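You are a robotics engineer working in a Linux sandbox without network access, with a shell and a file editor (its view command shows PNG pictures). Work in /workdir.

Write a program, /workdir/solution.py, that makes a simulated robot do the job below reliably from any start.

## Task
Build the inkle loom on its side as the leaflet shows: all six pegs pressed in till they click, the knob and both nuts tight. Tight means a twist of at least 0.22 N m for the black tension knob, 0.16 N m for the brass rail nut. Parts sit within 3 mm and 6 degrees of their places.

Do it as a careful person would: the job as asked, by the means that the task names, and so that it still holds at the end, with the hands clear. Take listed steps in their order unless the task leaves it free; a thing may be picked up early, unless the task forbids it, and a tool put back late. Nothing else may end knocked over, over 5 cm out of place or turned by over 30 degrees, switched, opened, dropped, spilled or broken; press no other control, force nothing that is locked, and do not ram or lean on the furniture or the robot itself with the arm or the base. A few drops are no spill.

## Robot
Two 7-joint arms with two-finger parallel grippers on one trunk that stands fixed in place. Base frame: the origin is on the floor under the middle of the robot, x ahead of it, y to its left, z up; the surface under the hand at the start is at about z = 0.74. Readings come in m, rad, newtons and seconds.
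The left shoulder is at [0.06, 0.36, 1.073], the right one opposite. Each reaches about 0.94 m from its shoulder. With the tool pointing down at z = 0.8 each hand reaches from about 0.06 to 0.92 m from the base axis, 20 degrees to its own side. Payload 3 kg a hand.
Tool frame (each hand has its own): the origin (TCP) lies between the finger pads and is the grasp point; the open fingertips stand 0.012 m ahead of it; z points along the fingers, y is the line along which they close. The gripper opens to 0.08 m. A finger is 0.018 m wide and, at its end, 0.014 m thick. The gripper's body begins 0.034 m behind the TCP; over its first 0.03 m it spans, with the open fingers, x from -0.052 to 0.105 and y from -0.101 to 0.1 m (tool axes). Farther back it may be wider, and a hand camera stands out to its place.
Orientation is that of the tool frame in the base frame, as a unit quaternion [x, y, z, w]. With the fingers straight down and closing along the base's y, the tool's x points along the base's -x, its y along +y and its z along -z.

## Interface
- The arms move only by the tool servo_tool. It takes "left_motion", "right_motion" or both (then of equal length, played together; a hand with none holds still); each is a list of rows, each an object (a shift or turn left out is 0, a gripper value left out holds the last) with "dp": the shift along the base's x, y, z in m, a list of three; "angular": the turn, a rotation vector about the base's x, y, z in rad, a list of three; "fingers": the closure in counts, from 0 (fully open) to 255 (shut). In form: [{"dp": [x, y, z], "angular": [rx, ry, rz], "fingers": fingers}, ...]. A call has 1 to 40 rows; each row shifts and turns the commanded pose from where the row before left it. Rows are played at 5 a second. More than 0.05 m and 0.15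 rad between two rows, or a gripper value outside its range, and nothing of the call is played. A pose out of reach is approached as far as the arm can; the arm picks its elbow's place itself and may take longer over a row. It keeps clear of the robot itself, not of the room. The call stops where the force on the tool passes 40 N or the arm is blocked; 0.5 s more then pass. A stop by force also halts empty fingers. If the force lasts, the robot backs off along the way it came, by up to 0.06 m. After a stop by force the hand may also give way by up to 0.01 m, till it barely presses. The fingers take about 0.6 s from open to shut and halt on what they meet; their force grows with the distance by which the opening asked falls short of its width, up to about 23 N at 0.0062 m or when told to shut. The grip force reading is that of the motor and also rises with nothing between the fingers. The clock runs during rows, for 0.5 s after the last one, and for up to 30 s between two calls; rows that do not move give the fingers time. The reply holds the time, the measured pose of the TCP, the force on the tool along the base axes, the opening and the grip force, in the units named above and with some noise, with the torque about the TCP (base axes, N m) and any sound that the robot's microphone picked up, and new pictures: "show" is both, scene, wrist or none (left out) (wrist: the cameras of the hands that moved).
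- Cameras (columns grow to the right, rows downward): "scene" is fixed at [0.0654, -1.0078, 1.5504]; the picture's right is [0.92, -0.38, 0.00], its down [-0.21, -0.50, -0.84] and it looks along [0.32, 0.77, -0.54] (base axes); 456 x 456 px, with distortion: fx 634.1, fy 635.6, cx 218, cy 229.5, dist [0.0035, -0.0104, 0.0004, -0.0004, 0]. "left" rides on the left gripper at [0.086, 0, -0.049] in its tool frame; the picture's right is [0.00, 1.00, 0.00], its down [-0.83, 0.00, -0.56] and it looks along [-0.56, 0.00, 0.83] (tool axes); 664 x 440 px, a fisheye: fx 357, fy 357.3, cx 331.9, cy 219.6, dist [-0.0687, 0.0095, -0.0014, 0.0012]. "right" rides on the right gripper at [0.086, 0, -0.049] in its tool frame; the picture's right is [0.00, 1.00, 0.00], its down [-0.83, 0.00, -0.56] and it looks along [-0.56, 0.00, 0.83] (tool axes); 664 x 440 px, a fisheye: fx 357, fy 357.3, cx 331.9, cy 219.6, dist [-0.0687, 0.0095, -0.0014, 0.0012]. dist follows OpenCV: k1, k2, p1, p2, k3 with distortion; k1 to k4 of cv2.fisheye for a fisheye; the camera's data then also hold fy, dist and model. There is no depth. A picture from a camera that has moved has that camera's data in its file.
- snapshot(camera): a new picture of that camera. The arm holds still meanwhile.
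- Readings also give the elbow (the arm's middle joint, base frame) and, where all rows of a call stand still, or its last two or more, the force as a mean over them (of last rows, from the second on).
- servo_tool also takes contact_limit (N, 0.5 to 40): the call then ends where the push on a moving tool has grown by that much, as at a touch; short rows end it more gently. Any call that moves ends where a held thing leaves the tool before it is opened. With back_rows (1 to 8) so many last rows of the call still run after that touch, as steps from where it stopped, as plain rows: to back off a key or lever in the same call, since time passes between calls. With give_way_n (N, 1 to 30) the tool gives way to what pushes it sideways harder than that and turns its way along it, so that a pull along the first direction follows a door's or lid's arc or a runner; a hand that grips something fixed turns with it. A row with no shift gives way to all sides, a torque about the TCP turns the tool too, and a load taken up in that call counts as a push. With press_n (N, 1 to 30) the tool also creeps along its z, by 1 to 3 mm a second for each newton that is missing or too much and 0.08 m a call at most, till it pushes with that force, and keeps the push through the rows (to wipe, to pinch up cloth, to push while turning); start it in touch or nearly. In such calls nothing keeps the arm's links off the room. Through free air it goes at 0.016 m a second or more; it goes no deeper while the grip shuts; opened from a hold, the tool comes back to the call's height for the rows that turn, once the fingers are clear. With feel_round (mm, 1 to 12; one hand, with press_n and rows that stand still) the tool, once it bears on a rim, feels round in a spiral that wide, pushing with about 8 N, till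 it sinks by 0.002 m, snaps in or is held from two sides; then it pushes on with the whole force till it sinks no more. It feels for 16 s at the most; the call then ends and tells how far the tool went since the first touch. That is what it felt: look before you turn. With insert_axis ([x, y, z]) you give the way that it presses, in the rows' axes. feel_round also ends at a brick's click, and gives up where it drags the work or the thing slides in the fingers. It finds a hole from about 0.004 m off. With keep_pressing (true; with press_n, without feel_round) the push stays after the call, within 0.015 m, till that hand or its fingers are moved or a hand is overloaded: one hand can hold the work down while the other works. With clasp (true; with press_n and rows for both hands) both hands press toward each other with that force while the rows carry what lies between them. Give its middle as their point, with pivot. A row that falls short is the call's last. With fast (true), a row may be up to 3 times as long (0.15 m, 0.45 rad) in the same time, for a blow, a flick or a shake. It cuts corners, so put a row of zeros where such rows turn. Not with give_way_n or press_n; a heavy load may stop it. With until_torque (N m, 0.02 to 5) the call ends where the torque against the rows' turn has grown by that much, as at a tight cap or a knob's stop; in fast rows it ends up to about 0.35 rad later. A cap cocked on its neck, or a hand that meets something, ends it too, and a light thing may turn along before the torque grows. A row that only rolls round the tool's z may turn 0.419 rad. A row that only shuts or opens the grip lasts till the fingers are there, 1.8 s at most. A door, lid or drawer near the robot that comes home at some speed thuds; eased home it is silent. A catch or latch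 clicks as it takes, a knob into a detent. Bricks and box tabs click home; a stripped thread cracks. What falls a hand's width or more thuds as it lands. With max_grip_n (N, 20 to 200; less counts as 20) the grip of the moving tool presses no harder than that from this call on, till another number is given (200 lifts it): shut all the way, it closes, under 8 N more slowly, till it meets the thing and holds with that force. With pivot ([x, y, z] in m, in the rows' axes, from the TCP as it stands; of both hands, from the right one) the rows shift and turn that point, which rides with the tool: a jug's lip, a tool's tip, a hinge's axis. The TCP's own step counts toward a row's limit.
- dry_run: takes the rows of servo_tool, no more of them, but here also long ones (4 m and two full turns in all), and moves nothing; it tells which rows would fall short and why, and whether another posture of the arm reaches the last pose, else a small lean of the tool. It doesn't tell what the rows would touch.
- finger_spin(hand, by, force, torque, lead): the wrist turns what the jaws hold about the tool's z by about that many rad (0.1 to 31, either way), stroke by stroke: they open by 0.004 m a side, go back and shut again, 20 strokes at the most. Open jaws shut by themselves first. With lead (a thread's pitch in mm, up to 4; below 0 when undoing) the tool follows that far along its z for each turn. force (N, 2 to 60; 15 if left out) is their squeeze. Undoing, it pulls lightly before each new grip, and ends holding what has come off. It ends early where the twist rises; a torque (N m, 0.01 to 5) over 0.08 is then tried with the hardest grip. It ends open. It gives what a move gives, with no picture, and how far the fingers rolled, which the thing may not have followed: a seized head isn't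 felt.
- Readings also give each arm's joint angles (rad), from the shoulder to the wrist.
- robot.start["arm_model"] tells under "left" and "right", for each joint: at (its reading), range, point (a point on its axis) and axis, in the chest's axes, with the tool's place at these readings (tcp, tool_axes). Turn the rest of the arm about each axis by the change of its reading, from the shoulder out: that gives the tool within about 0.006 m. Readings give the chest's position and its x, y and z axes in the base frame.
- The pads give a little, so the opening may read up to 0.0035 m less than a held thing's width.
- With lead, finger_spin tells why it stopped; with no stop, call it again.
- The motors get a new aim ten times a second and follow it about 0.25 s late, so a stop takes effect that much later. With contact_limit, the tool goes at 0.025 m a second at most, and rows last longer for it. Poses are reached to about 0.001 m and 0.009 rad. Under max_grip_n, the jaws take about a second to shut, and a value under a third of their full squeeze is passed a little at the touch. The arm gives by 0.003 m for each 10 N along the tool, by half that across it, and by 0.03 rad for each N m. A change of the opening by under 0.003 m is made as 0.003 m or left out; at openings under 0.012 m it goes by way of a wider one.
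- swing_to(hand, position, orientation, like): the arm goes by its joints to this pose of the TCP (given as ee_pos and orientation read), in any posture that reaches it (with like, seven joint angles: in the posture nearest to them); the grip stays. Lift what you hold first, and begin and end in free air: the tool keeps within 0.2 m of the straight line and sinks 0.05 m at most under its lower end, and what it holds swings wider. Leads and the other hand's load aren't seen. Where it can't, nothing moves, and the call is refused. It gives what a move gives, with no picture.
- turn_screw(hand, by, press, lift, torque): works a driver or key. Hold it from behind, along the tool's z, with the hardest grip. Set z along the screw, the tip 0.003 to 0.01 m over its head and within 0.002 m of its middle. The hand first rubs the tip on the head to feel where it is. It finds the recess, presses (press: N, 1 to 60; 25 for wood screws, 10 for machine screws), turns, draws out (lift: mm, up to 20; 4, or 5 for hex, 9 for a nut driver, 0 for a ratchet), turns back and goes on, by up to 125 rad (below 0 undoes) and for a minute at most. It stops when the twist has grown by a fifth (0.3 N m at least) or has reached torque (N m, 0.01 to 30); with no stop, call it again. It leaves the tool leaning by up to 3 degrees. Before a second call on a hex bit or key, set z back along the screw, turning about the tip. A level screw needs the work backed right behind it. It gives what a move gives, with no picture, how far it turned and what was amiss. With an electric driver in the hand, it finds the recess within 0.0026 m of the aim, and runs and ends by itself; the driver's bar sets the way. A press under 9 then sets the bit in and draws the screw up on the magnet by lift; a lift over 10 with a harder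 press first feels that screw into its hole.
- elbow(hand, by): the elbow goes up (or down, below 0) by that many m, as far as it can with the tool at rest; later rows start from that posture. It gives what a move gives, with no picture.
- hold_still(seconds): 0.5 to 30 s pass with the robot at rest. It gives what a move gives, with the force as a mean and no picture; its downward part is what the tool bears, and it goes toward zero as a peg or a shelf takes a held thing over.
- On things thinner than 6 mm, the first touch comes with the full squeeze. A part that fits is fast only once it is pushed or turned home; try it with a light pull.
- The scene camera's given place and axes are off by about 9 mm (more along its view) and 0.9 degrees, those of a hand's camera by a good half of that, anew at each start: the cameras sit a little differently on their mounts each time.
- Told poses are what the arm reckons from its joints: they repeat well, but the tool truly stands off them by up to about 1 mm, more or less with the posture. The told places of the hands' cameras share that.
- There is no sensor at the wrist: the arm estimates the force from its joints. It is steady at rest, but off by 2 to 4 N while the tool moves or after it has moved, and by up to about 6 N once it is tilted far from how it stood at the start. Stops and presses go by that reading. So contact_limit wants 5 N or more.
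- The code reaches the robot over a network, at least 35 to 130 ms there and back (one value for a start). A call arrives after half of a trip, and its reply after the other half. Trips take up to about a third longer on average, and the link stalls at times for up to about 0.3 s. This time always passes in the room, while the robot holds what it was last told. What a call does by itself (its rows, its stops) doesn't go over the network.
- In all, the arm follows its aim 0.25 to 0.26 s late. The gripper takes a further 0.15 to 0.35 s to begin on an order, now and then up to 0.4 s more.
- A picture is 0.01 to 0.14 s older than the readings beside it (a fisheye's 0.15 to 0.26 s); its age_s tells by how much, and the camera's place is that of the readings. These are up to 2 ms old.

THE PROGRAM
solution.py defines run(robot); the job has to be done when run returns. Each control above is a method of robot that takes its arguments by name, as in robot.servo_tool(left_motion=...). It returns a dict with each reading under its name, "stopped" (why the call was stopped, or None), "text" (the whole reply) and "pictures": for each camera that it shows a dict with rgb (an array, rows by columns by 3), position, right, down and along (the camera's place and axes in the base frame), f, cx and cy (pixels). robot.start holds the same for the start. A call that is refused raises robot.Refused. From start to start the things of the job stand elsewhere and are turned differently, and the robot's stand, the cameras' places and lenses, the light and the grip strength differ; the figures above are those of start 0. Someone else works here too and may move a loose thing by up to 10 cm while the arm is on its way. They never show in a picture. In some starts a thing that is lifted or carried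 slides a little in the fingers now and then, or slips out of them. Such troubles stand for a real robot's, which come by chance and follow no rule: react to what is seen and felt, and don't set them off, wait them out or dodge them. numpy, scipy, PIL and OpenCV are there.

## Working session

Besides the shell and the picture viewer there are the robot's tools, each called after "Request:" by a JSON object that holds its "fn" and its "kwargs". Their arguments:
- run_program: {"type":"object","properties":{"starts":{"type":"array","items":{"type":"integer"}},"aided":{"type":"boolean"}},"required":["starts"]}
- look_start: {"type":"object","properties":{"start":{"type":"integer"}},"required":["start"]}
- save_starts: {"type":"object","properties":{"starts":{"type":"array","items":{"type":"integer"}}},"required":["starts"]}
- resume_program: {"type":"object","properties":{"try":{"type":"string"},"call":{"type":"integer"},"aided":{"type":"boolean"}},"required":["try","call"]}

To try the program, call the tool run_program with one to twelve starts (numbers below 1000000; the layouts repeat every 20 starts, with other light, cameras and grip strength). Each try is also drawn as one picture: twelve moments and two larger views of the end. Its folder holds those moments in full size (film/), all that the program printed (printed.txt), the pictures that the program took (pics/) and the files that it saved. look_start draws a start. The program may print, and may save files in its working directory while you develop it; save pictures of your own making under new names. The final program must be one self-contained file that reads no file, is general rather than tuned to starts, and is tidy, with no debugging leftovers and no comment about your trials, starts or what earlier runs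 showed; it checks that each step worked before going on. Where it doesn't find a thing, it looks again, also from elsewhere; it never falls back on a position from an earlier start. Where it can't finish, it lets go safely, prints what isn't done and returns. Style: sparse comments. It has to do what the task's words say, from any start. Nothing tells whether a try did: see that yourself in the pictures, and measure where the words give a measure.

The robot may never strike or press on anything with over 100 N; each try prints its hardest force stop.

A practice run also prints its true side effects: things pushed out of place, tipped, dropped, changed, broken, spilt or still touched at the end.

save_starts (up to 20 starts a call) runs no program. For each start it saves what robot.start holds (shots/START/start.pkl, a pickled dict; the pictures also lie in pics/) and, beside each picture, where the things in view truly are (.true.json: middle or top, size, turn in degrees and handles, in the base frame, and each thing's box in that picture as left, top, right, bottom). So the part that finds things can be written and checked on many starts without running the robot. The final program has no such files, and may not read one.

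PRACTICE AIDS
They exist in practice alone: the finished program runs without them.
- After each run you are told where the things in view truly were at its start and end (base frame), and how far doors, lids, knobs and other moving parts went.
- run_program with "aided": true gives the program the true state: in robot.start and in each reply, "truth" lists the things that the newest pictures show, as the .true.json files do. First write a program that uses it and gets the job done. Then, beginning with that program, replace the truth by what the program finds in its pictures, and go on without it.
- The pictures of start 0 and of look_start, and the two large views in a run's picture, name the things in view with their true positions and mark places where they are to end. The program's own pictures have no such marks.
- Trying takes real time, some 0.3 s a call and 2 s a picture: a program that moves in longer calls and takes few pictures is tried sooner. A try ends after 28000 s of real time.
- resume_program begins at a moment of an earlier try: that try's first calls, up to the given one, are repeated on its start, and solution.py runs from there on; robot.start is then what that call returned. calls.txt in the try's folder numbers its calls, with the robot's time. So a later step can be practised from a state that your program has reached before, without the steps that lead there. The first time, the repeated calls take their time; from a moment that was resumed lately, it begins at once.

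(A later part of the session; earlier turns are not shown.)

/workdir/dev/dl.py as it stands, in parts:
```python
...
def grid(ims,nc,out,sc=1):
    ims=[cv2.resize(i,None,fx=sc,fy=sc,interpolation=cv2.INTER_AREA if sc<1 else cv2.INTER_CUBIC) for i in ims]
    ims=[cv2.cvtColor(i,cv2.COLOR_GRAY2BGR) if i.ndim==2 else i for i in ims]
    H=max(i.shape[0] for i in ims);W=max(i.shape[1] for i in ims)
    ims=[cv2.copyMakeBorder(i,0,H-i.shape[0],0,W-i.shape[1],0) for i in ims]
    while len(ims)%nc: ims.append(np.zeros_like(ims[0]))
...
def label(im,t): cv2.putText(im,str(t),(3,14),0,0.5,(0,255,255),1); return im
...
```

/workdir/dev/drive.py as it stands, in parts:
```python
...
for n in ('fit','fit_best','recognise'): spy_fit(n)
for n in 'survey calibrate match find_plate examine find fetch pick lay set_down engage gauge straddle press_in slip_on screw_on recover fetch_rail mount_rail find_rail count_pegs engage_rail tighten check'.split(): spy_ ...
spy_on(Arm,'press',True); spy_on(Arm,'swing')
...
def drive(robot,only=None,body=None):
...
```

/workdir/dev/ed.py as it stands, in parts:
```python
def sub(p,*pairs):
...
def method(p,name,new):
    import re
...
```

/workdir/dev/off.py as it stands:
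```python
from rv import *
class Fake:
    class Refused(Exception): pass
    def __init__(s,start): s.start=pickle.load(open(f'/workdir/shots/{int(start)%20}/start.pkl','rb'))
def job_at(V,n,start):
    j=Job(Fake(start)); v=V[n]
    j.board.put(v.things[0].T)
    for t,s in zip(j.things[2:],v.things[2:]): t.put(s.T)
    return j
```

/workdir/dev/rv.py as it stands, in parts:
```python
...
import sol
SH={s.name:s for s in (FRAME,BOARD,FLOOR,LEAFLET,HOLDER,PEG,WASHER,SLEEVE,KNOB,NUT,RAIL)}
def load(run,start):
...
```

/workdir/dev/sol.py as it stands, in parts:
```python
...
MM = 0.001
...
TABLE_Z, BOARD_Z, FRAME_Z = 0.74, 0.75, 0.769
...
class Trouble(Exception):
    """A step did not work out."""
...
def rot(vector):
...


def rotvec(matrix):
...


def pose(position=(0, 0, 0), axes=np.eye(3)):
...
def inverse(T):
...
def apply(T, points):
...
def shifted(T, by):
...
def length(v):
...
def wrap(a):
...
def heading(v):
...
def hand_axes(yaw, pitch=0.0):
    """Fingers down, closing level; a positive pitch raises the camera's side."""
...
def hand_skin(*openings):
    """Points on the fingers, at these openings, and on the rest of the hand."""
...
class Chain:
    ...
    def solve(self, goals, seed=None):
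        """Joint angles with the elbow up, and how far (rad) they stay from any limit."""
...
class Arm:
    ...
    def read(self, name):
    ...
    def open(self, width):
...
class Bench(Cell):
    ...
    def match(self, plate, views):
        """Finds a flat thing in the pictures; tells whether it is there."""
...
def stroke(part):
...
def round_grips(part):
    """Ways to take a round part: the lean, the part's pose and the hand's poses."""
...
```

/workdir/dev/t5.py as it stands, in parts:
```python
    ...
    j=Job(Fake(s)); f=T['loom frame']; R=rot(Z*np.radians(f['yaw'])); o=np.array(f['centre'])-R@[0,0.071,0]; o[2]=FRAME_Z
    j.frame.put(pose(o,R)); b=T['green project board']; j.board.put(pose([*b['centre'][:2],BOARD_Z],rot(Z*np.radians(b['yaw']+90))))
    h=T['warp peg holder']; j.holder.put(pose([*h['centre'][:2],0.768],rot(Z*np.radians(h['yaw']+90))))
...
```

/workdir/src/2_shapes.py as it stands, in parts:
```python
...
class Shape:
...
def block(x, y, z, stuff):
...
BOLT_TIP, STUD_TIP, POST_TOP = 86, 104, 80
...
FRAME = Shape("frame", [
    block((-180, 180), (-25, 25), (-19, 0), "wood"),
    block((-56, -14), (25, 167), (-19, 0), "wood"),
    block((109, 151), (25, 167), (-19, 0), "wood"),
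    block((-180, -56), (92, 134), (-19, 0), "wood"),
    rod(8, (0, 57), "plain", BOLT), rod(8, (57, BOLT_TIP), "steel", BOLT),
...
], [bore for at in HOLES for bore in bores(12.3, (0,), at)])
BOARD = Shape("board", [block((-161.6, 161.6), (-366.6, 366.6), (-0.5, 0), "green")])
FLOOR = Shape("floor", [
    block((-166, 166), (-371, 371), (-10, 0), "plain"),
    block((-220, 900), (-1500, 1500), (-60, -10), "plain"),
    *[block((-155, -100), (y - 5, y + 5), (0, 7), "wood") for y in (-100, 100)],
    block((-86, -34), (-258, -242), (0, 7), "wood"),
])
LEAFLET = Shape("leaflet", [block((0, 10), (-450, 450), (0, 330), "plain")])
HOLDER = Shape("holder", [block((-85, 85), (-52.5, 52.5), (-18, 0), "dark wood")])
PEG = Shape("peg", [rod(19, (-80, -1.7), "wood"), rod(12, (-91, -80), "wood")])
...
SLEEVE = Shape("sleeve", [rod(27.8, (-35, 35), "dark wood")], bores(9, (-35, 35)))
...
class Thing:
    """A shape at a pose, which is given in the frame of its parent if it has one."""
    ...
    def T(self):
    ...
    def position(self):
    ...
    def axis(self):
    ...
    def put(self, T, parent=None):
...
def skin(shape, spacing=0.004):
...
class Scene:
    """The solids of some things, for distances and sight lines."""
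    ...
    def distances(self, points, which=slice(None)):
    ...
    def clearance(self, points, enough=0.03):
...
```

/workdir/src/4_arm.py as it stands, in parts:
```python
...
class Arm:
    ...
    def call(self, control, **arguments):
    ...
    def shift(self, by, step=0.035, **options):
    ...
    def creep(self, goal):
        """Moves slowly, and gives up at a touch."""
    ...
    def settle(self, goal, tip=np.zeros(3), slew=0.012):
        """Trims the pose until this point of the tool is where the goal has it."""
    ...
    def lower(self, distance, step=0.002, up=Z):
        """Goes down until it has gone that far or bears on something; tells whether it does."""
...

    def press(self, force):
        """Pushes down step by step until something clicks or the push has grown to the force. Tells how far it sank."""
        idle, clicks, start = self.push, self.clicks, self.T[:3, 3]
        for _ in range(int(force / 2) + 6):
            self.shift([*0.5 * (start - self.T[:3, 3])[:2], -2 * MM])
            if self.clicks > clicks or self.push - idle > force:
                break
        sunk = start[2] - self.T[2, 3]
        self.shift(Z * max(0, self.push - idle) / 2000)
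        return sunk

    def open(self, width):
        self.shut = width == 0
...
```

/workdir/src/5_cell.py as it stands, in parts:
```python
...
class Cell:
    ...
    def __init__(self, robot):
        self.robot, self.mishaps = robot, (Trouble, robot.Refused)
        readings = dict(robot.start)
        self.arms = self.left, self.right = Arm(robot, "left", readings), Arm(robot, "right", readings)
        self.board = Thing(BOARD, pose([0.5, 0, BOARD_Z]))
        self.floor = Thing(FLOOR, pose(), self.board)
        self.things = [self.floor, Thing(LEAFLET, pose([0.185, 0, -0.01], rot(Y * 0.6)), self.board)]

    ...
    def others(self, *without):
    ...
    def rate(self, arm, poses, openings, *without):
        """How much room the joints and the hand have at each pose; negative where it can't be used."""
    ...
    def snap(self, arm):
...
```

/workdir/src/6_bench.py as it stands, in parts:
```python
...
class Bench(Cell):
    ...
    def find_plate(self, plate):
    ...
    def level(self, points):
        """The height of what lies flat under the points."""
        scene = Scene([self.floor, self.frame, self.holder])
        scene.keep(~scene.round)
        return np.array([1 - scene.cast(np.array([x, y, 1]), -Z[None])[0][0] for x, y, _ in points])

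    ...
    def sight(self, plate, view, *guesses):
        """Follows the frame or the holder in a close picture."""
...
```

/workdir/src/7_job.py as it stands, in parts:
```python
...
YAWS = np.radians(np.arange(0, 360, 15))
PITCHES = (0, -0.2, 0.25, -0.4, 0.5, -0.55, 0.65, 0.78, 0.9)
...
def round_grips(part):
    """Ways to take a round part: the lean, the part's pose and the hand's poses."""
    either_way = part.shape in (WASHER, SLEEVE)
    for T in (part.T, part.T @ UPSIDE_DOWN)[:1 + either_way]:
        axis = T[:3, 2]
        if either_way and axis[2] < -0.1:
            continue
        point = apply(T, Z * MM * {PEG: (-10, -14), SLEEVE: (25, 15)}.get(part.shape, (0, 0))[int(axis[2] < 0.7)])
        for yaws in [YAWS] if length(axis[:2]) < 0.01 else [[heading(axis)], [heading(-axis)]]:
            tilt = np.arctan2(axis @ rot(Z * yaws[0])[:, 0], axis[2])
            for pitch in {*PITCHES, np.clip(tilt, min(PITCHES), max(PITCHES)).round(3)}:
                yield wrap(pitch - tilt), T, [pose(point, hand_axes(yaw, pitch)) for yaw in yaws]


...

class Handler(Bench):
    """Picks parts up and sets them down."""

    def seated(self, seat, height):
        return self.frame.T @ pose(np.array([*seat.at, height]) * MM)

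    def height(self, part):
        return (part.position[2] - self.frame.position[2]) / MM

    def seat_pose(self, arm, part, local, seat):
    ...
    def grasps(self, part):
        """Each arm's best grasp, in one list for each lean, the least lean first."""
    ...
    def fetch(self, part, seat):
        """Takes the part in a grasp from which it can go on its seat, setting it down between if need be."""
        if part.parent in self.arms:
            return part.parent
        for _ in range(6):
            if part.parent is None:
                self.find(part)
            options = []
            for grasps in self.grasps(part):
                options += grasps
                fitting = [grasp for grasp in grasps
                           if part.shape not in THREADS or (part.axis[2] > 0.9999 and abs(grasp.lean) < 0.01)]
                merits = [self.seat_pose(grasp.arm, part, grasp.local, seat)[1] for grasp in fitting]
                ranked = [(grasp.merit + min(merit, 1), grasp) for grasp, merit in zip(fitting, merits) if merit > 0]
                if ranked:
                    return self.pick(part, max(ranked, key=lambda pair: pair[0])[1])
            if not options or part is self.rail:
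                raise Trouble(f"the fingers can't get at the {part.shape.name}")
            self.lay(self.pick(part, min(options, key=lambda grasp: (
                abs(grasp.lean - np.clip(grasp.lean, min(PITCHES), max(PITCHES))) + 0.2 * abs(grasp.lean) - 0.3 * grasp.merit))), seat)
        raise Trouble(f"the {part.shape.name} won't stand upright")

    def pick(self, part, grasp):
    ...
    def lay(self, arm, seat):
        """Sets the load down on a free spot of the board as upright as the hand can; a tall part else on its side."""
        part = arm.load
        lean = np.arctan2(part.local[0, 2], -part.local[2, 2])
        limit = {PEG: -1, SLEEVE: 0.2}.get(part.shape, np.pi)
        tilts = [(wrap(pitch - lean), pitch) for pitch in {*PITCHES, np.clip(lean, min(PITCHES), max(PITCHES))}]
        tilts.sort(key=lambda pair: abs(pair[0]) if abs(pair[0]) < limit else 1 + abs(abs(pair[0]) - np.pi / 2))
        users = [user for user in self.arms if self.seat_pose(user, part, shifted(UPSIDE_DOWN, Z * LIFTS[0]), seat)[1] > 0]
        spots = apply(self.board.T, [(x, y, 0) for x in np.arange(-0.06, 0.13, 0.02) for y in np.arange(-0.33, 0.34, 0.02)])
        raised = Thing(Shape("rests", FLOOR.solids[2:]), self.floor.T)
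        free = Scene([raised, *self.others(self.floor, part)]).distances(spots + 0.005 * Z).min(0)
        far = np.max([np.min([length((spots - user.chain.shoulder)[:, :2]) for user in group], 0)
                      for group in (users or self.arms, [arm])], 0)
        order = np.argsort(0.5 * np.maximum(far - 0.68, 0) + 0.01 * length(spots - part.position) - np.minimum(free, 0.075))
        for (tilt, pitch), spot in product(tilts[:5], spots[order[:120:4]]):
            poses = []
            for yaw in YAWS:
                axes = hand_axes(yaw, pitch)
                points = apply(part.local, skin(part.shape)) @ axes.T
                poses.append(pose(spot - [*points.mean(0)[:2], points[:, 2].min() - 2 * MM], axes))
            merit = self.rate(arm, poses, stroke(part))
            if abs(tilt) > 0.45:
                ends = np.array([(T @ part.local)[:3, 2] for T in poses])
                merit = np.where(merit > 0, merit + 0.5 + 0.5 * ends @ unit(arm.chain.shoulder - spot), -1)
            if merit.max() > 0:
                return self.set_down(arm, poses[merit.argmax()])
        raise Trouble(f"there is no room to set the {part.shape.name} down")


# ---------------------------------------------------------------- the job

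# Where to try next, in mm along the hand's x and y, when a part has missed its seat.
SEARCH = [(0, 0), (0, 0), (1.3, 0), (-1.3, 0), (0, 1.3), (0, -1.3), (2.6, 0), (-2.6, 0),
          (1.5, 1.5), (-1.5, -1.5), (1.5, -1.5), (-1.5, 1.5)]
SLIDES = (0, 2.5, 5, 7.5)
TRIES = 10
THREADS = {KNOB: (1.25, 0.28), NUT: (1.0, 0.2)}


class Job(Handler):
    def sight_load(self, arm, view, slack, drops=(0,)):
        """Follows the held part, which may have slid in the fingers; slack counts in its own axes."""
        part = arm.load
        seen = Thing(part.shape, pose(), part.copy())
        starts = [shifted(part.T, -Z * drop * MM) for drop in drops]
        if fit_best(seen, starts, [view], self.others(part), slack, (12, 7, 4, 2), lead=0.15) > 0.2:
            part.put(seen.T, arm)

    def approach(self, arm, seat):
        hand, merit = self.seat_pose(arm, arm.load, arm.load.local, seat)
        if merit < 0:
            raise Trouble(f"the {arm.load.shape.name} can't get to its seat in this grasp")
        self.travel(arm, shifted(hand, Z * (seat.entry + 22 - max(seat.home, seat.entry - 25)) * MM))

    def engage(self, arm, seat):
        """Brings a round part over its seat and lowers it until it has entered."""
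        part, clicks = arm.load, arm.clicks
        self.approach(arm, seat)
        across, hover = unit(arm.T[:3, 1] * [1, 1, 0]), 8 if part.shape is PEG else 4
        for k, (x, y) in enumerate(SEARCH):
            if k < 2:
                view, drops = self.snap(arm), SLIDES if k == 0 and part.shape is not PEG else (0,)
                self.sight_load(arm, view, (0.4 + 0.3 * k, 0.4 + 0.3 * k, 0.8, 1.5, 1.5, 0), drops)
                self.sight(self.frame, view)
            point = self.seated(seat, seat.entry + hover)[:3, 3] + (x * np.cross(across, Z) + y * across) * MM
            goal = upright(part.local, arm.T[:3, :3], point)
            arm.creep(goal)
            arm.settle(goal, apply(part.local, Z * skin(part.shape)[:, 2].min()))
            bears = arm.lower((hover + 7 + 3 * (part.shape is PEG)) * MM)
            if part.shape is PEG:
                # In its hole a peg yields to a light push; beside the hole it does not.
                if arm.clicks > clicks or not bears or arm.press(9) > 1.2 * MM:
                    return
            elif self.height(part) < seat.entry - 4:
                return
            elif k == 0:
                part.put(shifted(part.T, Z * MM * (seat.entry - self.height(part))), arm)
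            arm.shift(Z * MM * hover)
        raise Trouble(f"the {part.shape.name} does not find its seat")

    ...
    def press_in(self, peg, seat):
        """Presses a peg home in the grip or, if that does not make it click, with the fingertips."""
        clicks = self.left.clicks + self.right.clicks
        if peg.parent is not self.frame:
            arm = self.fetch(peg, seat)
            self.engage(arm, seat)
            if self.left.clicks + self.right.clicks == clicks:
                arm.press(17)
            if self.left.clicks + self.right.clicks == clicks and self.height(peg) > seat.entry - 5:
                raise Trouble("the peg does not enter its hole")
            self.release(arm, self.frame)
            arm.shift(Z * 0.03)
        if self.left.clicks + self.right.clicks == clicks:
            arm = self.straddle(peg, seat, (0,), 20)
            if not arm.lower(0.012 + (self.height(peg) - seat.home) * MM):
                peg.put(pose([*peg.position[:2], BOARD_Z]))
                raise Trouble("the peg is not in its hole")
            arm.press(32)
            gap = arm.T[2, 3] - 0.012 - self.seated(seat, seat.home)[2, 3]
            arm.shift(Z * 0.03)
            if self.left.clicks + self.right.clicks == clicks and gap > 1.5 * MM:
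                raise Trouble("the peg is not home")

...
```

View /workdir/dev/a.png

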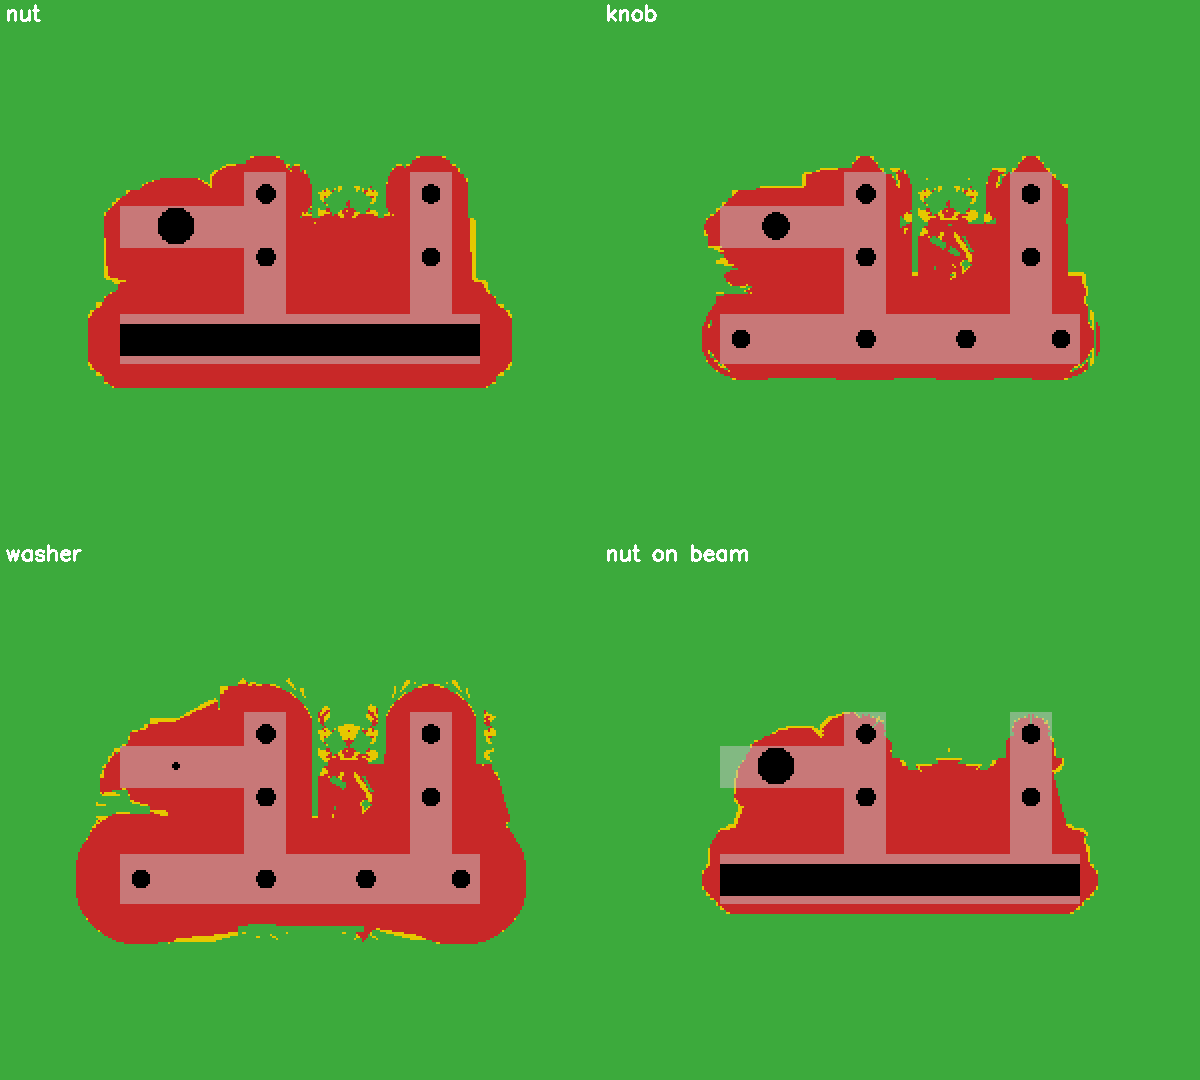

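```bash
cd /workdir && cat > dev/drops.py <<'EOF'
import re,sys,glob
for f in sorted(glob.glob('/workdir/runs/*/log.txt')):
    L=open(f).read().split('\n')
    for i,l in enumerate(L):
        m=re.search(r'TROUBLE the (\w+) (slipped|is not where)',l)
        if m and m[1] not in ('frame','holder'):
            nxt=[x.strip() for x in L[i+1:i+140] if re.search(r'recognise %s q0\.[3-9]'%m[1],x)]
            res=[x.strip() for x in L[i+1:i+220] if 'TROUBLE' in x or re.match(r' *pick ',x)]
            p=re.search(r'\[ *\S+ +\S+ +\S+ *\]',L[i-1])
            print(f.split('/')[-2],m[1],m[2][:4],re.sub(' +',' ',p[0]) if p and m[2]=='slipped' else '','->',re.sub(r' +',' ',re.sub(r'err\[.*?\]','',nxt[0][10:])) if nxt else '','|',res[0][:32] if res else '')
EOF
python3 dev/drops.py
```

```text
020_start0 nut slip [ 548.7 -395.5 900.2] -> nut q0.66 [ 569.3 -362.5 754.6] tilt 180.0/180 | pick nut right yaw1.83 pitch-0.5
020_start0 nut slip [ 614.9 -157.9 909.4] -> nut q0.62 [ 608.6 -228.3 754.6] tilt 180.0/180 | TROUBLE the fingers can't get at
020_start3 nut slip [ 396.9 -224.7 876.8] -> nut q0.72 [ 429. -202.4 755.1] tilt 180.0/180 | pick nut right yaw2.36 pitch-0.5
020_start3 nut slip [ 429.9 -256.1 918.9] -> nut q0.80 [ 433.4 -237. 761.2] tilt 0.0/0 | pick nut left yaw0.00 pitch0.00 
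020_start4 knob is n  -> knob q0.57 [ 655.4 -211.5 761.6] tilt 0.0/0 | pick knob right yaw0.26 pitch0.0
020_start4 knob is n  -> knob q0.61 [ 656. -210.6 760.3] tilt 0.0/0 | pick knob right yaw0.26 pitch0.0
020_start4 knob is n  -> knob q0.63 [ 654.6 -210.7 761.3] tilt 0.0/0 | pick knob right yaw0.26 pitch0.0
020_start4 knob is n  ->  | 
021_start11 knob is n  -> knob q0.55 [ 498.7 -499.4 750.2] tilt 0.0/0 | pick knob right yaw-1.57 pitch0.
021_start16 sleeve slip [ 584.8 -337.9 843.7] -> sleeve q0.73 [ 584.5 -340.6 784.8] tilt 0.0/0 | pick sleeve right yaw0.00 pitch0
021_start16 nut slip [ 637.3 -365.1 908.9] -> nut q0.81 [ 627. -362. 762.6] tilt 56.4/57 | pick nut right yaw-0.11 pitch-0.
021_start4 knob is n  -> knob q0.53 [ 631.3 -147.3 761.8] tilt 0.0/0 | pick knob left yaw-2.88 pitch0.0
021_start8 knob is n  -> knob q0.52 [ 340.8 -279.5 761.5] tilt 0.0/0 | pick knob left yaw0.00 pitch0.00
022_start15 rail slip [287.8 102.2 791.4] ->  | pick rail right yaw1.53 pitch-0.
023_start12 sleeve slip [ 572.8 -263.8 959.8] -> sleeve q0.69 [ 599.6 -305.6 784.3] tilt 0.0/0 | pick sleeve right yaw0.26 pitch0
023_start12 nut slip [ 419.4 -318.4 796.7] -> nut q0.73 [ 419.2 -316.6 761.4] tilt 0.0/0 | pick nut right yaw-2.88 pitch0.0
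023_start12 nut slip [ 419.3 -316.1 788.8] -> nut q0.73 [ 420.3 -315.3 761.4] tilt 0.0/0 | pick nut right yaw-2.88 pitch0.0
023_start12 nut slip [ 497.1 -276.3 910.9] ->  | 
023_start3 washer slip [502.5 204.6 873.1] ->  | TROUBLE the washer is not in sig
025_start12 knob is n  -> knob q0.58 [ 464.6 -359.5 760.5] tilt 0.0/0 | pick knob right yaw-1.57 pitch0.
025_start12 nut slip [ 581.5 -185.5 910.3] -> nut q0.75 [ 574.9 -239.9 760.8] tilt 0.0/0 | TROUBLE the fingers can't get at
025_start15 peg slip [546.2 97.8 979.7] -> peg q0.54 [647.4 192.8 748.6] tilt 101.8/102 | pick peg left yaw-2.36 pitch-0.0
025_start25 nut is n  -> nut q0.80 [ 555. -123.3 760.8] tilt 0.0/0 | pick nut left yaw2.09 pitch0.00 
025_start27 knob slip [ 486.2 -183. 795.9] -> knob q0.56 [ 485.9 -183.5 761.2] tilt 0.0/0 | pick knob right yaw-1.05 pitch0.
025_start27 knob is n  -> knob q0.54 [ 442.7 -115.6 761.4] tilt 0.0/0 | TROUBLE the fingers can't get at
025_start3 nut slip [ 397.7 -223.6 789.6] -> nut q0.78 [ 397.5 -223.8 761. ] tilt 0.0/0 | pick nut right yaw-0.79 pitch0.0
025_start3 nut slip [ 479.6 -158.6 804.2] -> nut q0.72 [ 465.7 -149.5 754.6] tilt 180.0/180 | pick nut right yaw2.09 pitch-0.4
```

```bash
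cd /workdir && cat > /tmp/e2.py <<'EOF'
import sys; sys.path.insert(0,'/workdir/dev')
from ed import *
method('src/4_arm.py','press','''    def press(self, force):
        """Pushes down in steps until something clicks or the push has grown to the force. Tells how far it sank under load."""
        idle, clicks, start, loaded = self.push, self.clicks, self.T[:3, 3], []
        for _ in range(int(force / 2) + 6):
            self.shift([*0.5 * (start - self.T[:3, 3])[:2], -2 * MM])
            if self.push - idle > 5:
                loaded.append(self.T[2, 3])
            if self.clicks > clicks or self.push - idle > force:
                break
        self.shift(Z * max(0, self.push - idle) / 2000)
        return max(loaded, default=start[2]) - self.T[2, 3]
''')
sub('src/2_shapes.py',
('''FLOOR = Shape("floor", [
    block((-166, 166), (-371, 371), (-10, 0), "plain"),
    block((-220, 900), (-1500, 1500), (-60, -10), "plain"),
    *[block((-155, -100), (y - 5, y + 5), (0, 7), "wood") for y in (-100, 100)],
    block((-86, -34), (-258, -242), (0, 7), "wood"),
])
''','''FLOOR = Shape("floor", [block((-166, 166), (-371, 371), (-10, 0), "plain"),
                        block((-220, 900), (-1500, 1500), (-60, -10), "plain")])
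RESTS = Shape("rests", [*[block((-155, -100), (y - 5, y + 5), (0, 7), "wood") for y in (-100, 100)],
                        block((-86, -34), (-258, -242), (0, 7), "wood")])
'''),
('BOARD = Shape(','''LOOM = Shape("loom", [block((-180, 180), (-25, 167), (-300, 300), "plain")])
BOARD = Shape('''))
sub('src/5_cell.py',
('''        self.floor = Thing(FLOOR, pose(), self.board)
        self.things = [self.floor, Thing(''','''        self.floor, self.rests = (Thing(shape, pose(), self.board) for shape in (FLOOR, RESTS))
        self.things = [self.floor, self.rests, Thing('''))
sub('src/6_bench.py',('Scene([self.floor, self.frame, self.holder])','Scene([self.floor, self.rests, self.frame, self.holder])'))
sub('src/7_job.py',
('''        raised = Thing(Shape("rests", FLOOR.solids[2:]), self.floor.T)
        free = Scene([raised, *self.others(self.floor, part)]).distances''','''        free = Scene(self.others(self.floor, part)).distances'''),
('''        point = apply(T, Z * MM * {PEG: (-10, -14), SLEEVE: (25, 15)}.get(part.shape, (0, 0))[int(axis[2] < 0.7)])
        for yaws in [YAWS] if length(axis[:2]) < 0.01 else [[heading(axis)], [heading(-axis)]]:
            tilt = np.arctan2(axis @ rot(Z * yaws[0])[:, 0], axis[2])
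            for pitch in {*PITCHES, np.clip(tilt, min(PITCHES), max(PITCHES)).round(3)}:
                yield wrap(pitch - tilt), T, [pose(point, hand_axes(yaw, pitch)) for yaw in yaws]
''','''        heights = ({PEG: [-10], SLEEVE: [25]} if axis[2] > 0.7 else {PEG: [-14, -42, -68], SLEEVE: [15]}).get(part.shape, [0])
        for height, yaws in product(heights, [YAWS] if length(axis[:2]) < 0.01 else [[heading(axis)], [heading(-axis)]]):
            tilt = np.arctan2(axis @ rot(Z * yaws[0])[:, 0], axis[2])
            for pitch in {*PITCHES, np.clip(tilt, min(PITCHES), max(PITCHES)).round(3)} if height > -20 else (0, -0.2, 0.25):
                yield wrap(pitch - tilt), T, [pose(apply(T, Z * height * MM), hand_axes(yaw, pitch)) for yaw in yaws]
'''),
('''            if not options or part is self.rail:
                raise Trouble(f"the fingers can't get at the {part.shape.name}")
            self.lay(self.pick(part, min(options, key=lambda grasp: (
                abs(grasp.lean - np.clip(grasp.lean, min(PITCHES), max(PITCHES))) + 0.2 * abs(grasp.lean) - 0.3 * grasp.merit))), seat)
''','''            if options and part is not self.rail:
                self.lay(self.pick(part, min(options, key=awkwardness)), seat)
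            else:
                self.make_room(part)
'''),
('''class Handler(Bench):
''','''def awkwardness(grasp):
    return abs(grasp.lean - np.clip(grasp.lean, min(PITCHES), max(PITCHES))) + 0.2 * abs(grasp.lean) - 0.3 * grasp.merit


class Handler(Bench):
'''),
('''        raise Trouble(f"there is no room to set the {part.shape.name} down")
''','''        raise Trouble(f"there is no room to set the {part.shape.name} down")

    def make_room(self, part):
        """Slides the frame away from a part that lies too close to it for the hand."""
        here, loom = self.frame.T, [thing for thing in self.things if self.frame in (thing, thing.parent)]
        around, beams = Scene(self.others(self.floor, part, *loom)), skin(Shape("beams", FRAME.solids[:4]), 0.012)
        points = apply(part.T, skin(part.shape, 0.02))
        rest = np.array([thing.position for thing in self.small if thing not in loom] + [part.position])
        tight = min(around.clearance(apply(here, beams)), 0.008) - MM
        touching = min(Scene([self.frame]).clearance(points), 0) - 0.004

        def moved(motion):
            middle = apply(here, LOOM.solids[0].centre)
            return pose(middle + [*motion[:2], 0], rot(Z * motion[2])) @ pose(-middle) @ here

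        def room(motion):
            box = Scene([Thing(LOOM, moved(motion))])
            return (min(box.distances(points).min(), 0.06) + 0.3 * np.minimum(box.distances(rest), 0.07).sum()
                    - 0.05 * length(motion * [1, 1, 0.3]))

        def free(T):
            on_board = abs(apply(inverse(self.board.T) @ T, LOOM.solids[0].centre)[:2]) < [0.09, 0.24]
            return (on_board.all() and around.clearance(apply(T, beams)) > tight
                    and Scene([Thing(FRAME, T)]).clearance(points) > touching)

        motions = np.mgrid[-0.1:0.11:0.01, -0.16:0.17:0.02, -0.45:0.46:0.075].reshape(3, -1).T
        gains = np.array([room(motion) for motion in motions]) - room(np.zeros(3))
        for motion in motions[np.argsort(-gains)][:(gains > 0.01).sum() * (points[:, 2].min() < FRAME_Z - 0.005)]:
            if all(free(moved(motion * share)) for share in np.linspace(1, 0.1, 10)):
                way = [moved(motion * share) for share in np.linspace(0, 1, 31)]
                grips = [self.hold(arm, way[::10], loom) for arm in self.arms]
                if all(grip is not None for grip in grips):
                    return self.slide(way, grips)
        raise Trouble(f"the fingers can't get at the {part.shape.name}")

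    def hold(self, arm, way, loom):
        """A pose, in the frame's axes, from which the hand can lead its end of the frame: by the post, or by the rail."""
        end = np.sign(self.frame.T[1, 0] * arm.chain.shoulder[1])
        x, z, yaws = (130, POST_TOP + 9, (0, np.pi)) if self.rail in loom else (160, POST_TOP - 5, YAWS)
        grips = [pose(np.array([end * x, 0, z]) * MM, hand_axes(yaw)) for yaw in yaws]
        merit = np.min([self.rate(arm, [T @ grip for grip in grips], (0.045,), *loom) for T in way], 0)
        return grips[merit.argmax()] if merit.max() > 0 else None

    def slide(self, way, grips):
        for arm, grip in zip(self.arms, grips):
            arm.open(0.045)
            (self.travel if arm is self.left else self.cross)(arm, shifted(self.frame.T @ grip, Z * 0.04))
            self.sight(self.frame, self.snap(arm))
            arm.creep(self.frame.T @ grip)
            arm.settle(self.frame.T @ grip)
        for arm in self.arms:
            arm.open(0)
        rows = {arm.side + "_motion": arm.rows([T @ inverse(way[0]) @ arm.T for T in way[1:]]) for arm in self.arms}
        self.left.call("servo_tool", contact_limit=15, **rows)
        self.frame.put(way[-1])
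        for arm in self.arms:
            arm.open(0.045)
        self.find_plate(self.frame)
'''),
('''            if k < 2:
                view, drops = self.snap(arm), SLIDES if k == 0 and part.shape is not PEG else (0,)
                self.sight_load(arm, view, (0.4 + 0.3 * k, 0.4 + 0.3 * k, 0.8, 1.5, 1.5, 0), drops)
                self.sight(self.frame, view)
''','''            view, drops = self.snap(arm), SLIDES if k == 0 and part.shape is not PEG else (0,)
            if k < 2:
                self.sight_load(arm, view, (0.4 + 0.3 * k, 0.4 + 0.3 * k, 0.8, 1.5, 1.5, 0), drops)
            try:
                self.sight(self.frame, view)
            except Trouble:
                if k == 0:
                    raise
                # The frame has come up with the part, so the part is on it after all.
                arm.lower(hover * MM)
                return
'''),
('''                # In its hole a peg yields to a light push; beside the hole it does not.
                if arm.clicks > clicks or not bears or arm.press(9) > 1.2 * MM:
                    return
            elif self.height(part) < seat.entry - 4:
                return
            elif k == 0:
''','''                # In its hole a peg yields to a push; beside the hole it does not.
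                if arm.clicks > clicks or not bears or arm.press(14) > 0.8 * MM:
                    return
            if self.height(part) < seat.entry - 4:
                return
            if k == 0 and part.shape is not PEG:
'''),
('''            if self.left.clicks + self.right.clicks == clicks and self.height(peg) > seat.entry - 5:
                raise Trouble("the peg does not enter its hole")
''',''),
('''            bears = arm.lower((hover + 7 + 3 * (part.shape is PEG)) * MM)
            if part.shape is PEG:
                # In its hole a peg yields to a push; beside the hole it does not.
                if arm.clicks > clicks or not bears or arm.press(14) > 0.8 * MM:
                    return
''','''            bears = arm.lower((hover + 7 + 3 * (part.shape is PEG)) * MM)
            # In its hole a peg yields to a push; beside the hole it does not.
            if part.shape is PEG and (arm.clicks > clicks or not bears or arm.press(14) > 0.8 * MM):
                return
'''),
)
sub('dev/drive.py',("engage_rail tighten check'","engage_rail tighten make_room slide'"))
sub('dev/rv.py',("(FRAME,BOARD,FLOOR,","(FRAME,BOARD,FLOOR,RESTS,"))
sub('dev/off.py',("    for t,s in zip(j.things[2:],v.things[2:]): t.put(s.T)","""    old=[t for t in v.things if t.shape.name not in ('floor','rests','leaflet')]
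    for t,s in zip(j.things[3:],old): t.put(s.T)
    for t in j.things[5:]:
        if t.position[2]>0.8 and Scene([Thing(LOOM,j.frame.T)]).distances(t.position[None]).min()<0: t.put(t.T,j.frame)"""))
EOF
python3 /tmp/e2.py && ./build.sh && cat > dev/t14.py <<'EOF'
from off import *
np.set_printoptions(precision=3,suppress=True)
for s,n,name in (('12',113,'nut'),('27',60,'knob'),('15',-1,'peg')):
    V=load(25,s); n=n if n>0 else max(V); j=job_at(V,n,s); t=time.time()
    part=[p for p in j.things if p.shape.name==name and p.parent is not j.frame][0]
    if name=='knob': j.washer.put(j.washer.T,j.frame)
    print(s,part.position,apply(inverse(j.frame.T),part.position),len([g for gs in j.grasps(part) for g in gs]),time.time()-t); t=time.time()
    def slide(way,grips):
        print('  slide',apply(way[-1],LOOM.solids[0].centre)-apply(way[0],LOOM.solids[0].centre),np.degrees(rotvec(way[-1][:3,:3]@way[0][:3,:3].T))[2],time.time()-t); j.frame.put(way[-1])
    j.slide=slide
    try: j.make_room(part)
    except Trouble as e: print(e)
    print('  ',apply(inverse(j.frame.T),part.position),len([g for gs in j.grasps(part) for g in gs]))
EOF
cd dev && timeout 550 python3 t14.py
```

```text
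12 [ 0.575 -0.24   0.761] [-0.185  0.044 -0.008] 0 4.9830100536346436
  slide [0.02 0.12 0.  ] -4.2971834634811765 0.4351377487182617
   [-0.304  0.043 -0.008] 17
27 [ 0.443 -0.116  0.761] [ 0.185  0.059 -0.008] 0 4.419966697692871
the fingers can't get at the knob
   [ 0.185  0.059 -0.008] 0
15 [0.642 0.203 0.762] [-0.136  0.245 -0.007] 0 4.23965311050415
the fingers can't get at the peg
   [-0.136  0.245 -0.007] 0
```

```bash
cd /workdir/dev && cat > t15.py <<'EOF'
from off import *
np.set_printoptions(precision=3,suppress=True,linewidth=200)
V=load(25,'27'); j=job_at(V,60,'27')
for t in j.things: print(t.shape.name,apply(inverse(j.board.T),t.position),t.parent is j.frame)
V=load(25,'15'); j=job_at(V,max(V),'15'); part=[p for p in j.pegs if p.parent is not j.frame][0]
print(part.position,part.axis,j.board.position)
for lean,T,hands in round_grips(part):
    h=shifted(hands[0],Z*0.007); f,b=(apply(h,p) for p in hand_skin(*stroke(part)))
    bad=[(t.shape.name,round(Scene([t]).clearance(f)*1000),round(Scene([t]).clearance(b)*1000)) for t in j.others(part) if Scene([t]).clearance(f)<0.002 or Scene([t]).clearance(b)<0.004]
    print(round(lean,2),h[:3,3],[round(a.chain.solve([h])[1][0],2) for a in j.arms],bad)
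EOF
python3 t15.py
```

```text
floor [0. 0. 0.] False
rests [0. 0. 0.] False
leaflet [ 0.185  0.    -0.01 ] False
frame [-0.039  0.002  0.02 ] False
holder [0.01  0.296 0.019] False
rail [-0.13   0.     0.014] False
washer [0.075 0.126 0.021] False
sleeve [0.075 0.126 0.058] True
knob [ 0.02  -0.184  0.012] False
nut [ 0.148 -0.218  0.012] False
nut [ 0.    -0.384  0.009] False
peg [ 0.106 -0.129  0.1  ] True
peg [ 0.043 -0.129  0.1  ] True
peg [0.106 0.036 0.1  ] True
peg [0.043 0.036 0.1  ] True
peg [-0.039 -0.063  0.1  ] True
peg [-0.039  0.037  0.1  ] True
[0.642 0.203 0.762] [0.807 0.59  0.   ] [0.438 0.065 0.749]
-1.57 [0.63  0.195 0.769] [np.float64(1.02), np.float64(0.11)] [('leaflet', -5, -5)]
-1.32 [0.63  0.195 0.769] [np.float64(1.04), np.float64(-1.0)] [('leaflet', -5, -5)]
-1.97 [0.63  0.195 0.769] [np.float64(0.28), np.float64(0.67)] [('leaflet', -5, -5), ('frame', 30, 4), ('peg', 30, -3)]
-1.77 [0.63  0.195 0.769] [np.float64(0.79), np.float64(0.54)] [('leaflet', -5, -5), ('peg', 30, -2)]
-1.07 [0.63  0.195 0.769] [np.float64(0.95), np.float64(-1.0)] [('leaflet', -5, -5)]
-2.12 [0.63  0.195 0.769] [np.float64(-1.0), np.float64(0.67)] [('leaflet', -5, -5), ('frame', 30, -9), ('peg', 30, -3)]
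-0.92 [0.63  0.195 0.769] [np.float64(0.88), np.float64(-1.0)] [('leaflet', -5, -5)]
-0.79 [0.63  0.195 0.769] [np.float64(0.8), np.float64(-1.0)] [('leaflet', -5, -5)]
-0.67 [0.63  0.195 0.769] [np.float64(0.72), np.float64(-1.0)] [('leaflet', -5, -5)]
1.57 [0.63  0.195 0.769] [np.float64(1.02), np.float64(0.11)] [('leaflet', -5, -5)]
1.82 [0.63  0.195 0.769] [np.float64(0.89), np.float64(0.61)] [('leaflet', -5, -5)]
1.17 [0.63  0.195 0.769] [np.float64(0.99), np.float64(-1.0)] [('leaflet', -5, -5)]
1.37 [0.63  0.195 0.769] [np.float64(1.05), np.float64(-1.0)] [('leaflet', -5, -5)]
2.07 [0.63  0.195 0.769] [np.float64(0.93), np.float64(0.67)] [('leaflet', -5, -5), ('frame', 30, 1)]
1.02 [0.63  0.195 0.769] [np.float64(0.93), np.float64(-1.0)] [('leaflet', -5, -5)]
2.22 [0.63  0.195 0.769] [np.float64(0.98), np.float64(0.54)] [('leaflet', -5, -5), ('frame', 30, 1), ('peg', 30, -2)]
2.35 [0.63  0.195 0.769] [np.float64(0.98), np.float64(0.36)] [('leaflet', -5, -5), ('frame', 30, -2), ('peg', 30, -8)]
2.47 [0.63  0.195 0.769] [np.float64(0.98), np.float64(0.2)] [('leaflet', -5, -4), ('frame', 30, -1), ('peg', 30, -5), ('peg', 30, -4)]
-1.57 [0.608 0.178 0.769] [np.float64(0.95), np.float64(0.47)] [('leaflet', 0, -5), ('peg', 30, -3)]
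-1.77 [0.608 0.178 0.769] [np.float64(0.72), np.float64(0.71)] [('leaflet', 0, -4), ('peg', 30, -3)]
-1.32 [0.608 0.178 0.769] [np.float64(1.08), np.float64(-1.0)] [('leaflet', 1, -5), ('peg', 30, 1)]
1.57 [0.608 0.178 0.769] [np.float64(0.95), np.float64(0.47)] [('leaflet', 0, -5)]
1.37 [0.608 0.178 0.769] [np.float64(1.05), np.float64(-1.0)] [('leaflet', 1, -5)]
1.82 [0.608 0.178 0.769] [np.float64(0.88), np.float64(0.71)] [('leaflet', 0, -5)]
-1.57 [0.587 0.163 0.769] [np.float64(0.9), np.float64(0.68)] [('leaflet', 18, 0), ('peg', 30, -3)]
-1.77 [0.587 0.163 0.769] [np.float64(0.66), np.float64(0.79)] [('frame', 27, -3), ('peg', 30, -3), ('peg', 30, -6)]
-1.32 [0.587 0.163 0.769] [np.float64(1.02), np.float64(0.15)] [('leaflet', 19, -4), ('peg', 30, -3)]
1.57 [0.587 0.163 0.769] [np.float64(0.9), np.float64(0.66)] [('leaflet', 18, -5)]
1.37 [0.587 0.163 0.769] [np.float64(0.99), np.float64(0.32)] [('leaflet', 19, -5)]
1.82 [0.587 0.163 0.769] [np.float64(0.85), np.float64(0.72)] [('frame', 26, -3), ('peg', 30, -6)]
```

```bash
cd /workdir/dev && cat > t15.py <<'EOF'
from off import *
import json,glob
np.set_printoptions(precision=3,suppress=True,linewidth=200)
V=load(25,'27'); j=job_at(V,60,'27'); j.washer.put(j.washer.T,j.frame)
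h0=j.hold
def hold(arm,way,loom):
    r=h0(arm,way,loom); print(arm.side,way[-1][:3,3]-way[0][:3,3],r is not None); return r
j.hold=hold; j.slide=lambda *a:print('slide')
try: j.make_room(j.knob)
except Trouble as e: print(e)
beams=skin(Shape("beams", FRAME.solids[:4]), 0.012)
for t in j.things: print(t.shape.name,round(Scene([t]).clearance(apply(j.frame.T,beams)),3),end='; ')
print()
for s in range(20):
    T={}
    for f in glob.glob(f'/workdir/shots/{s}/pics/*.true.json'):
        d=json.load(open(f))
        for t in (d if isinstance(d,list) else d['things']): T[t['name']]=t
    if s==0: print(T['loom leaflet'],list(T))
    if 'green project board' in T and 'loom leaflet' in T:
        b,l=T['green project board'],T['loom leaflet']; k='centre' if 'centre' in b else 'middle'
        print(s,np.array(b[k][:2]),b.get('yaw'),(np.array(l[k])-b[k])[:2],l.get('yaw'))
EOF
python3 t15.py 2>&1 | tail -40
```

```text
right [0.012 0.036 0.   ] True
left [0.01  0.015 0.   ] False
right [0.01  0.015 0.   ] True
left [-0.009  0.009  0.   ] False
right [-0.009  0.009  0.   ] True
left [0.02  0.015 0.   ] False
right [0.02  0.015 0.   ] True
left [0.03  0.015 0.   ] False
right [0.03  0.015 0.   ] True
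left [0.001 0.009 0.   ] False
right [0.001 0.009 0.   ] True
left [0.04  0.015 0.   ] False
right [0.04  0.015 0.   ] True
left [0.011 0.009 0.   ] False
right [0.011 0.009 0.   ] True
left [0.021 0.009 0.   ] False
right [0.021 0.009 0.   ] True
left [0.002 0.004 0.   ] False
right [0.002 0.004 0.   ] True
the fingers can't get at the knob
floor 0.001; rests 0.03; leaflet 0.03; frame -0.0; holder 0.03; rail 0.03; washer 0.0; sleeve 0.003; knob 0.016; nut 0.03; nut 0.03; peg -0.0; peg -0.0; peg -0.0; peg -0.0; peg -0.0; peg -0.0; 
{'name': 'loom leaflet', 'centre': [0.863, 0.049, 0.873], 'size': [0.42, 0.193, 0.265], 'yaw': -86.0, 'tilt': 0, 'foot_top_z': [0.74, 1.005], 'box': [32, 194, 379, 463]} ['loom frame', 'steel loom washer', 'dark tension sleeve', 'dark side rail', 'warp peg', 'black tension knob', 'brass rail nut', 'warp peg holder', 'loom leaflet', 'green project board']
0 [ 0.533 -0.043] -90.0 [0.33  0.092] -86.0
1 [0.559 0.075] -90.0 [ 0.327 -0.044] -102.0
2 [0.435 0.027] -90.0 [ 0.317 -0.11 ] -91.0
3 [0.432 0.073] -88.0 [0.333 0.027] -96.0
4 [0.535 0.127] -90.0 [0.353 0.002] -92.0
5 [ 0.435 -0.073] -90.0 [0.346 0.022] -101.0
6 [0.435 0.077] -90.0 [ 0.342 -0.041] -94.0
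7 [0.426 0.068] -91.0 [ 0.312 -0.066] -97.0
9 [ 0.492 -0.075] -89.0 [0.345 0.008] -73.0
10 [ 0.472 -0.029] -91.0 [0.344 0.023] -92.0
11 [ 0.485 -0.073] -90.0 [ 0.312 -0.036] -91.0
12 [ 0.485 -0.023] -90.0 [ 0.352 -0.004] -92.0
13 [ 0.535 -0.023] -90.0 [0.338 0.081] -85.0
15 [0.439 0.065] -89.0 [ 0.302 -0.094] -92.0
16 [ 0.585 -0.023] -90.0 [0.324 0.046] -87.0
17 [ 0.481 -0.039] -92.0 [0.346 0.097] -99.0
18 [ 0.482 -0.078] -92.0 [0.304 0.097] -91.0
19 [ 0.485 -0.023] -90.0 [ 0.321 -0.123] -82.0
```

```bash
cd /workdir/dev && cat > t15.py <<'EOF'
from off import *
np.set_printoptions(precision=2,suppress=True,linewidth=200)
V=load(25,'27'); j=job_at(V,60,'27'); j.washer.put(j.washer.T,j.frame)
loom = [thing for thing in j.things if j.frame in (thing, thing.parent)]
P=[j.frame.T@pose([-0.16,0,0.075],hand_axes(y)) for y in YAWS]
print(P[0][:3,3]); print(j.left.chain.solve(P)[1]); print(j.left.chain.solve([shifted(T,Z*0.136) for T in P])[1]); print(j.left.chain.solve([shifted(T,Z*0.136) for T in P])[0][0],j.left.chain.low,j.left.chain.high)
print(j.rate(j.left,P,(0.045,),*loom))
ims=[]
for s in ('3','9','15','19','21','25'):
    V=load(25,s); ims.append(label(bgr(V[1],0.8),s))
grid(ims,3,'a.png',0.7)
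EOF
python3 t15.py 2>&1 | tail -40
```

```text
[0.39 0.23 0.84]
[ 0.17  0.17  0.17  0.17  0.17  0.17  0.17  0.17  0.17  0.17  0.17  0.17  0.15 -1.   -1.    0.08  0.17  0.17  0.17  0.17  0.17  0.17  0.17  0.17]
[ 0.24  0.24  0.24  0.24  0.24  0.24  0.24  0.24  0.24  0.24  0.24  0.24  0.15 -1.   -1.    0.08  0.24  0.24  0.24  0.24  0.24  0.24  0.24  0.24]
[ 0.37 -0.47  0.    2.8   0.    0.81 -1.22] [-2.86 -1.73 -2.86  0.1  -2.86 -0.58 -3.65] [2.86 1.73 2.86 3.04 2.86 3.12 2.08]
[-1. -1. -1. -1. -1. -1. -1. -1. -1. -1. -1. -1. -1. -1. -1. -1. -1. -1. -1. -1. -1. -1. -1. -1.]
```

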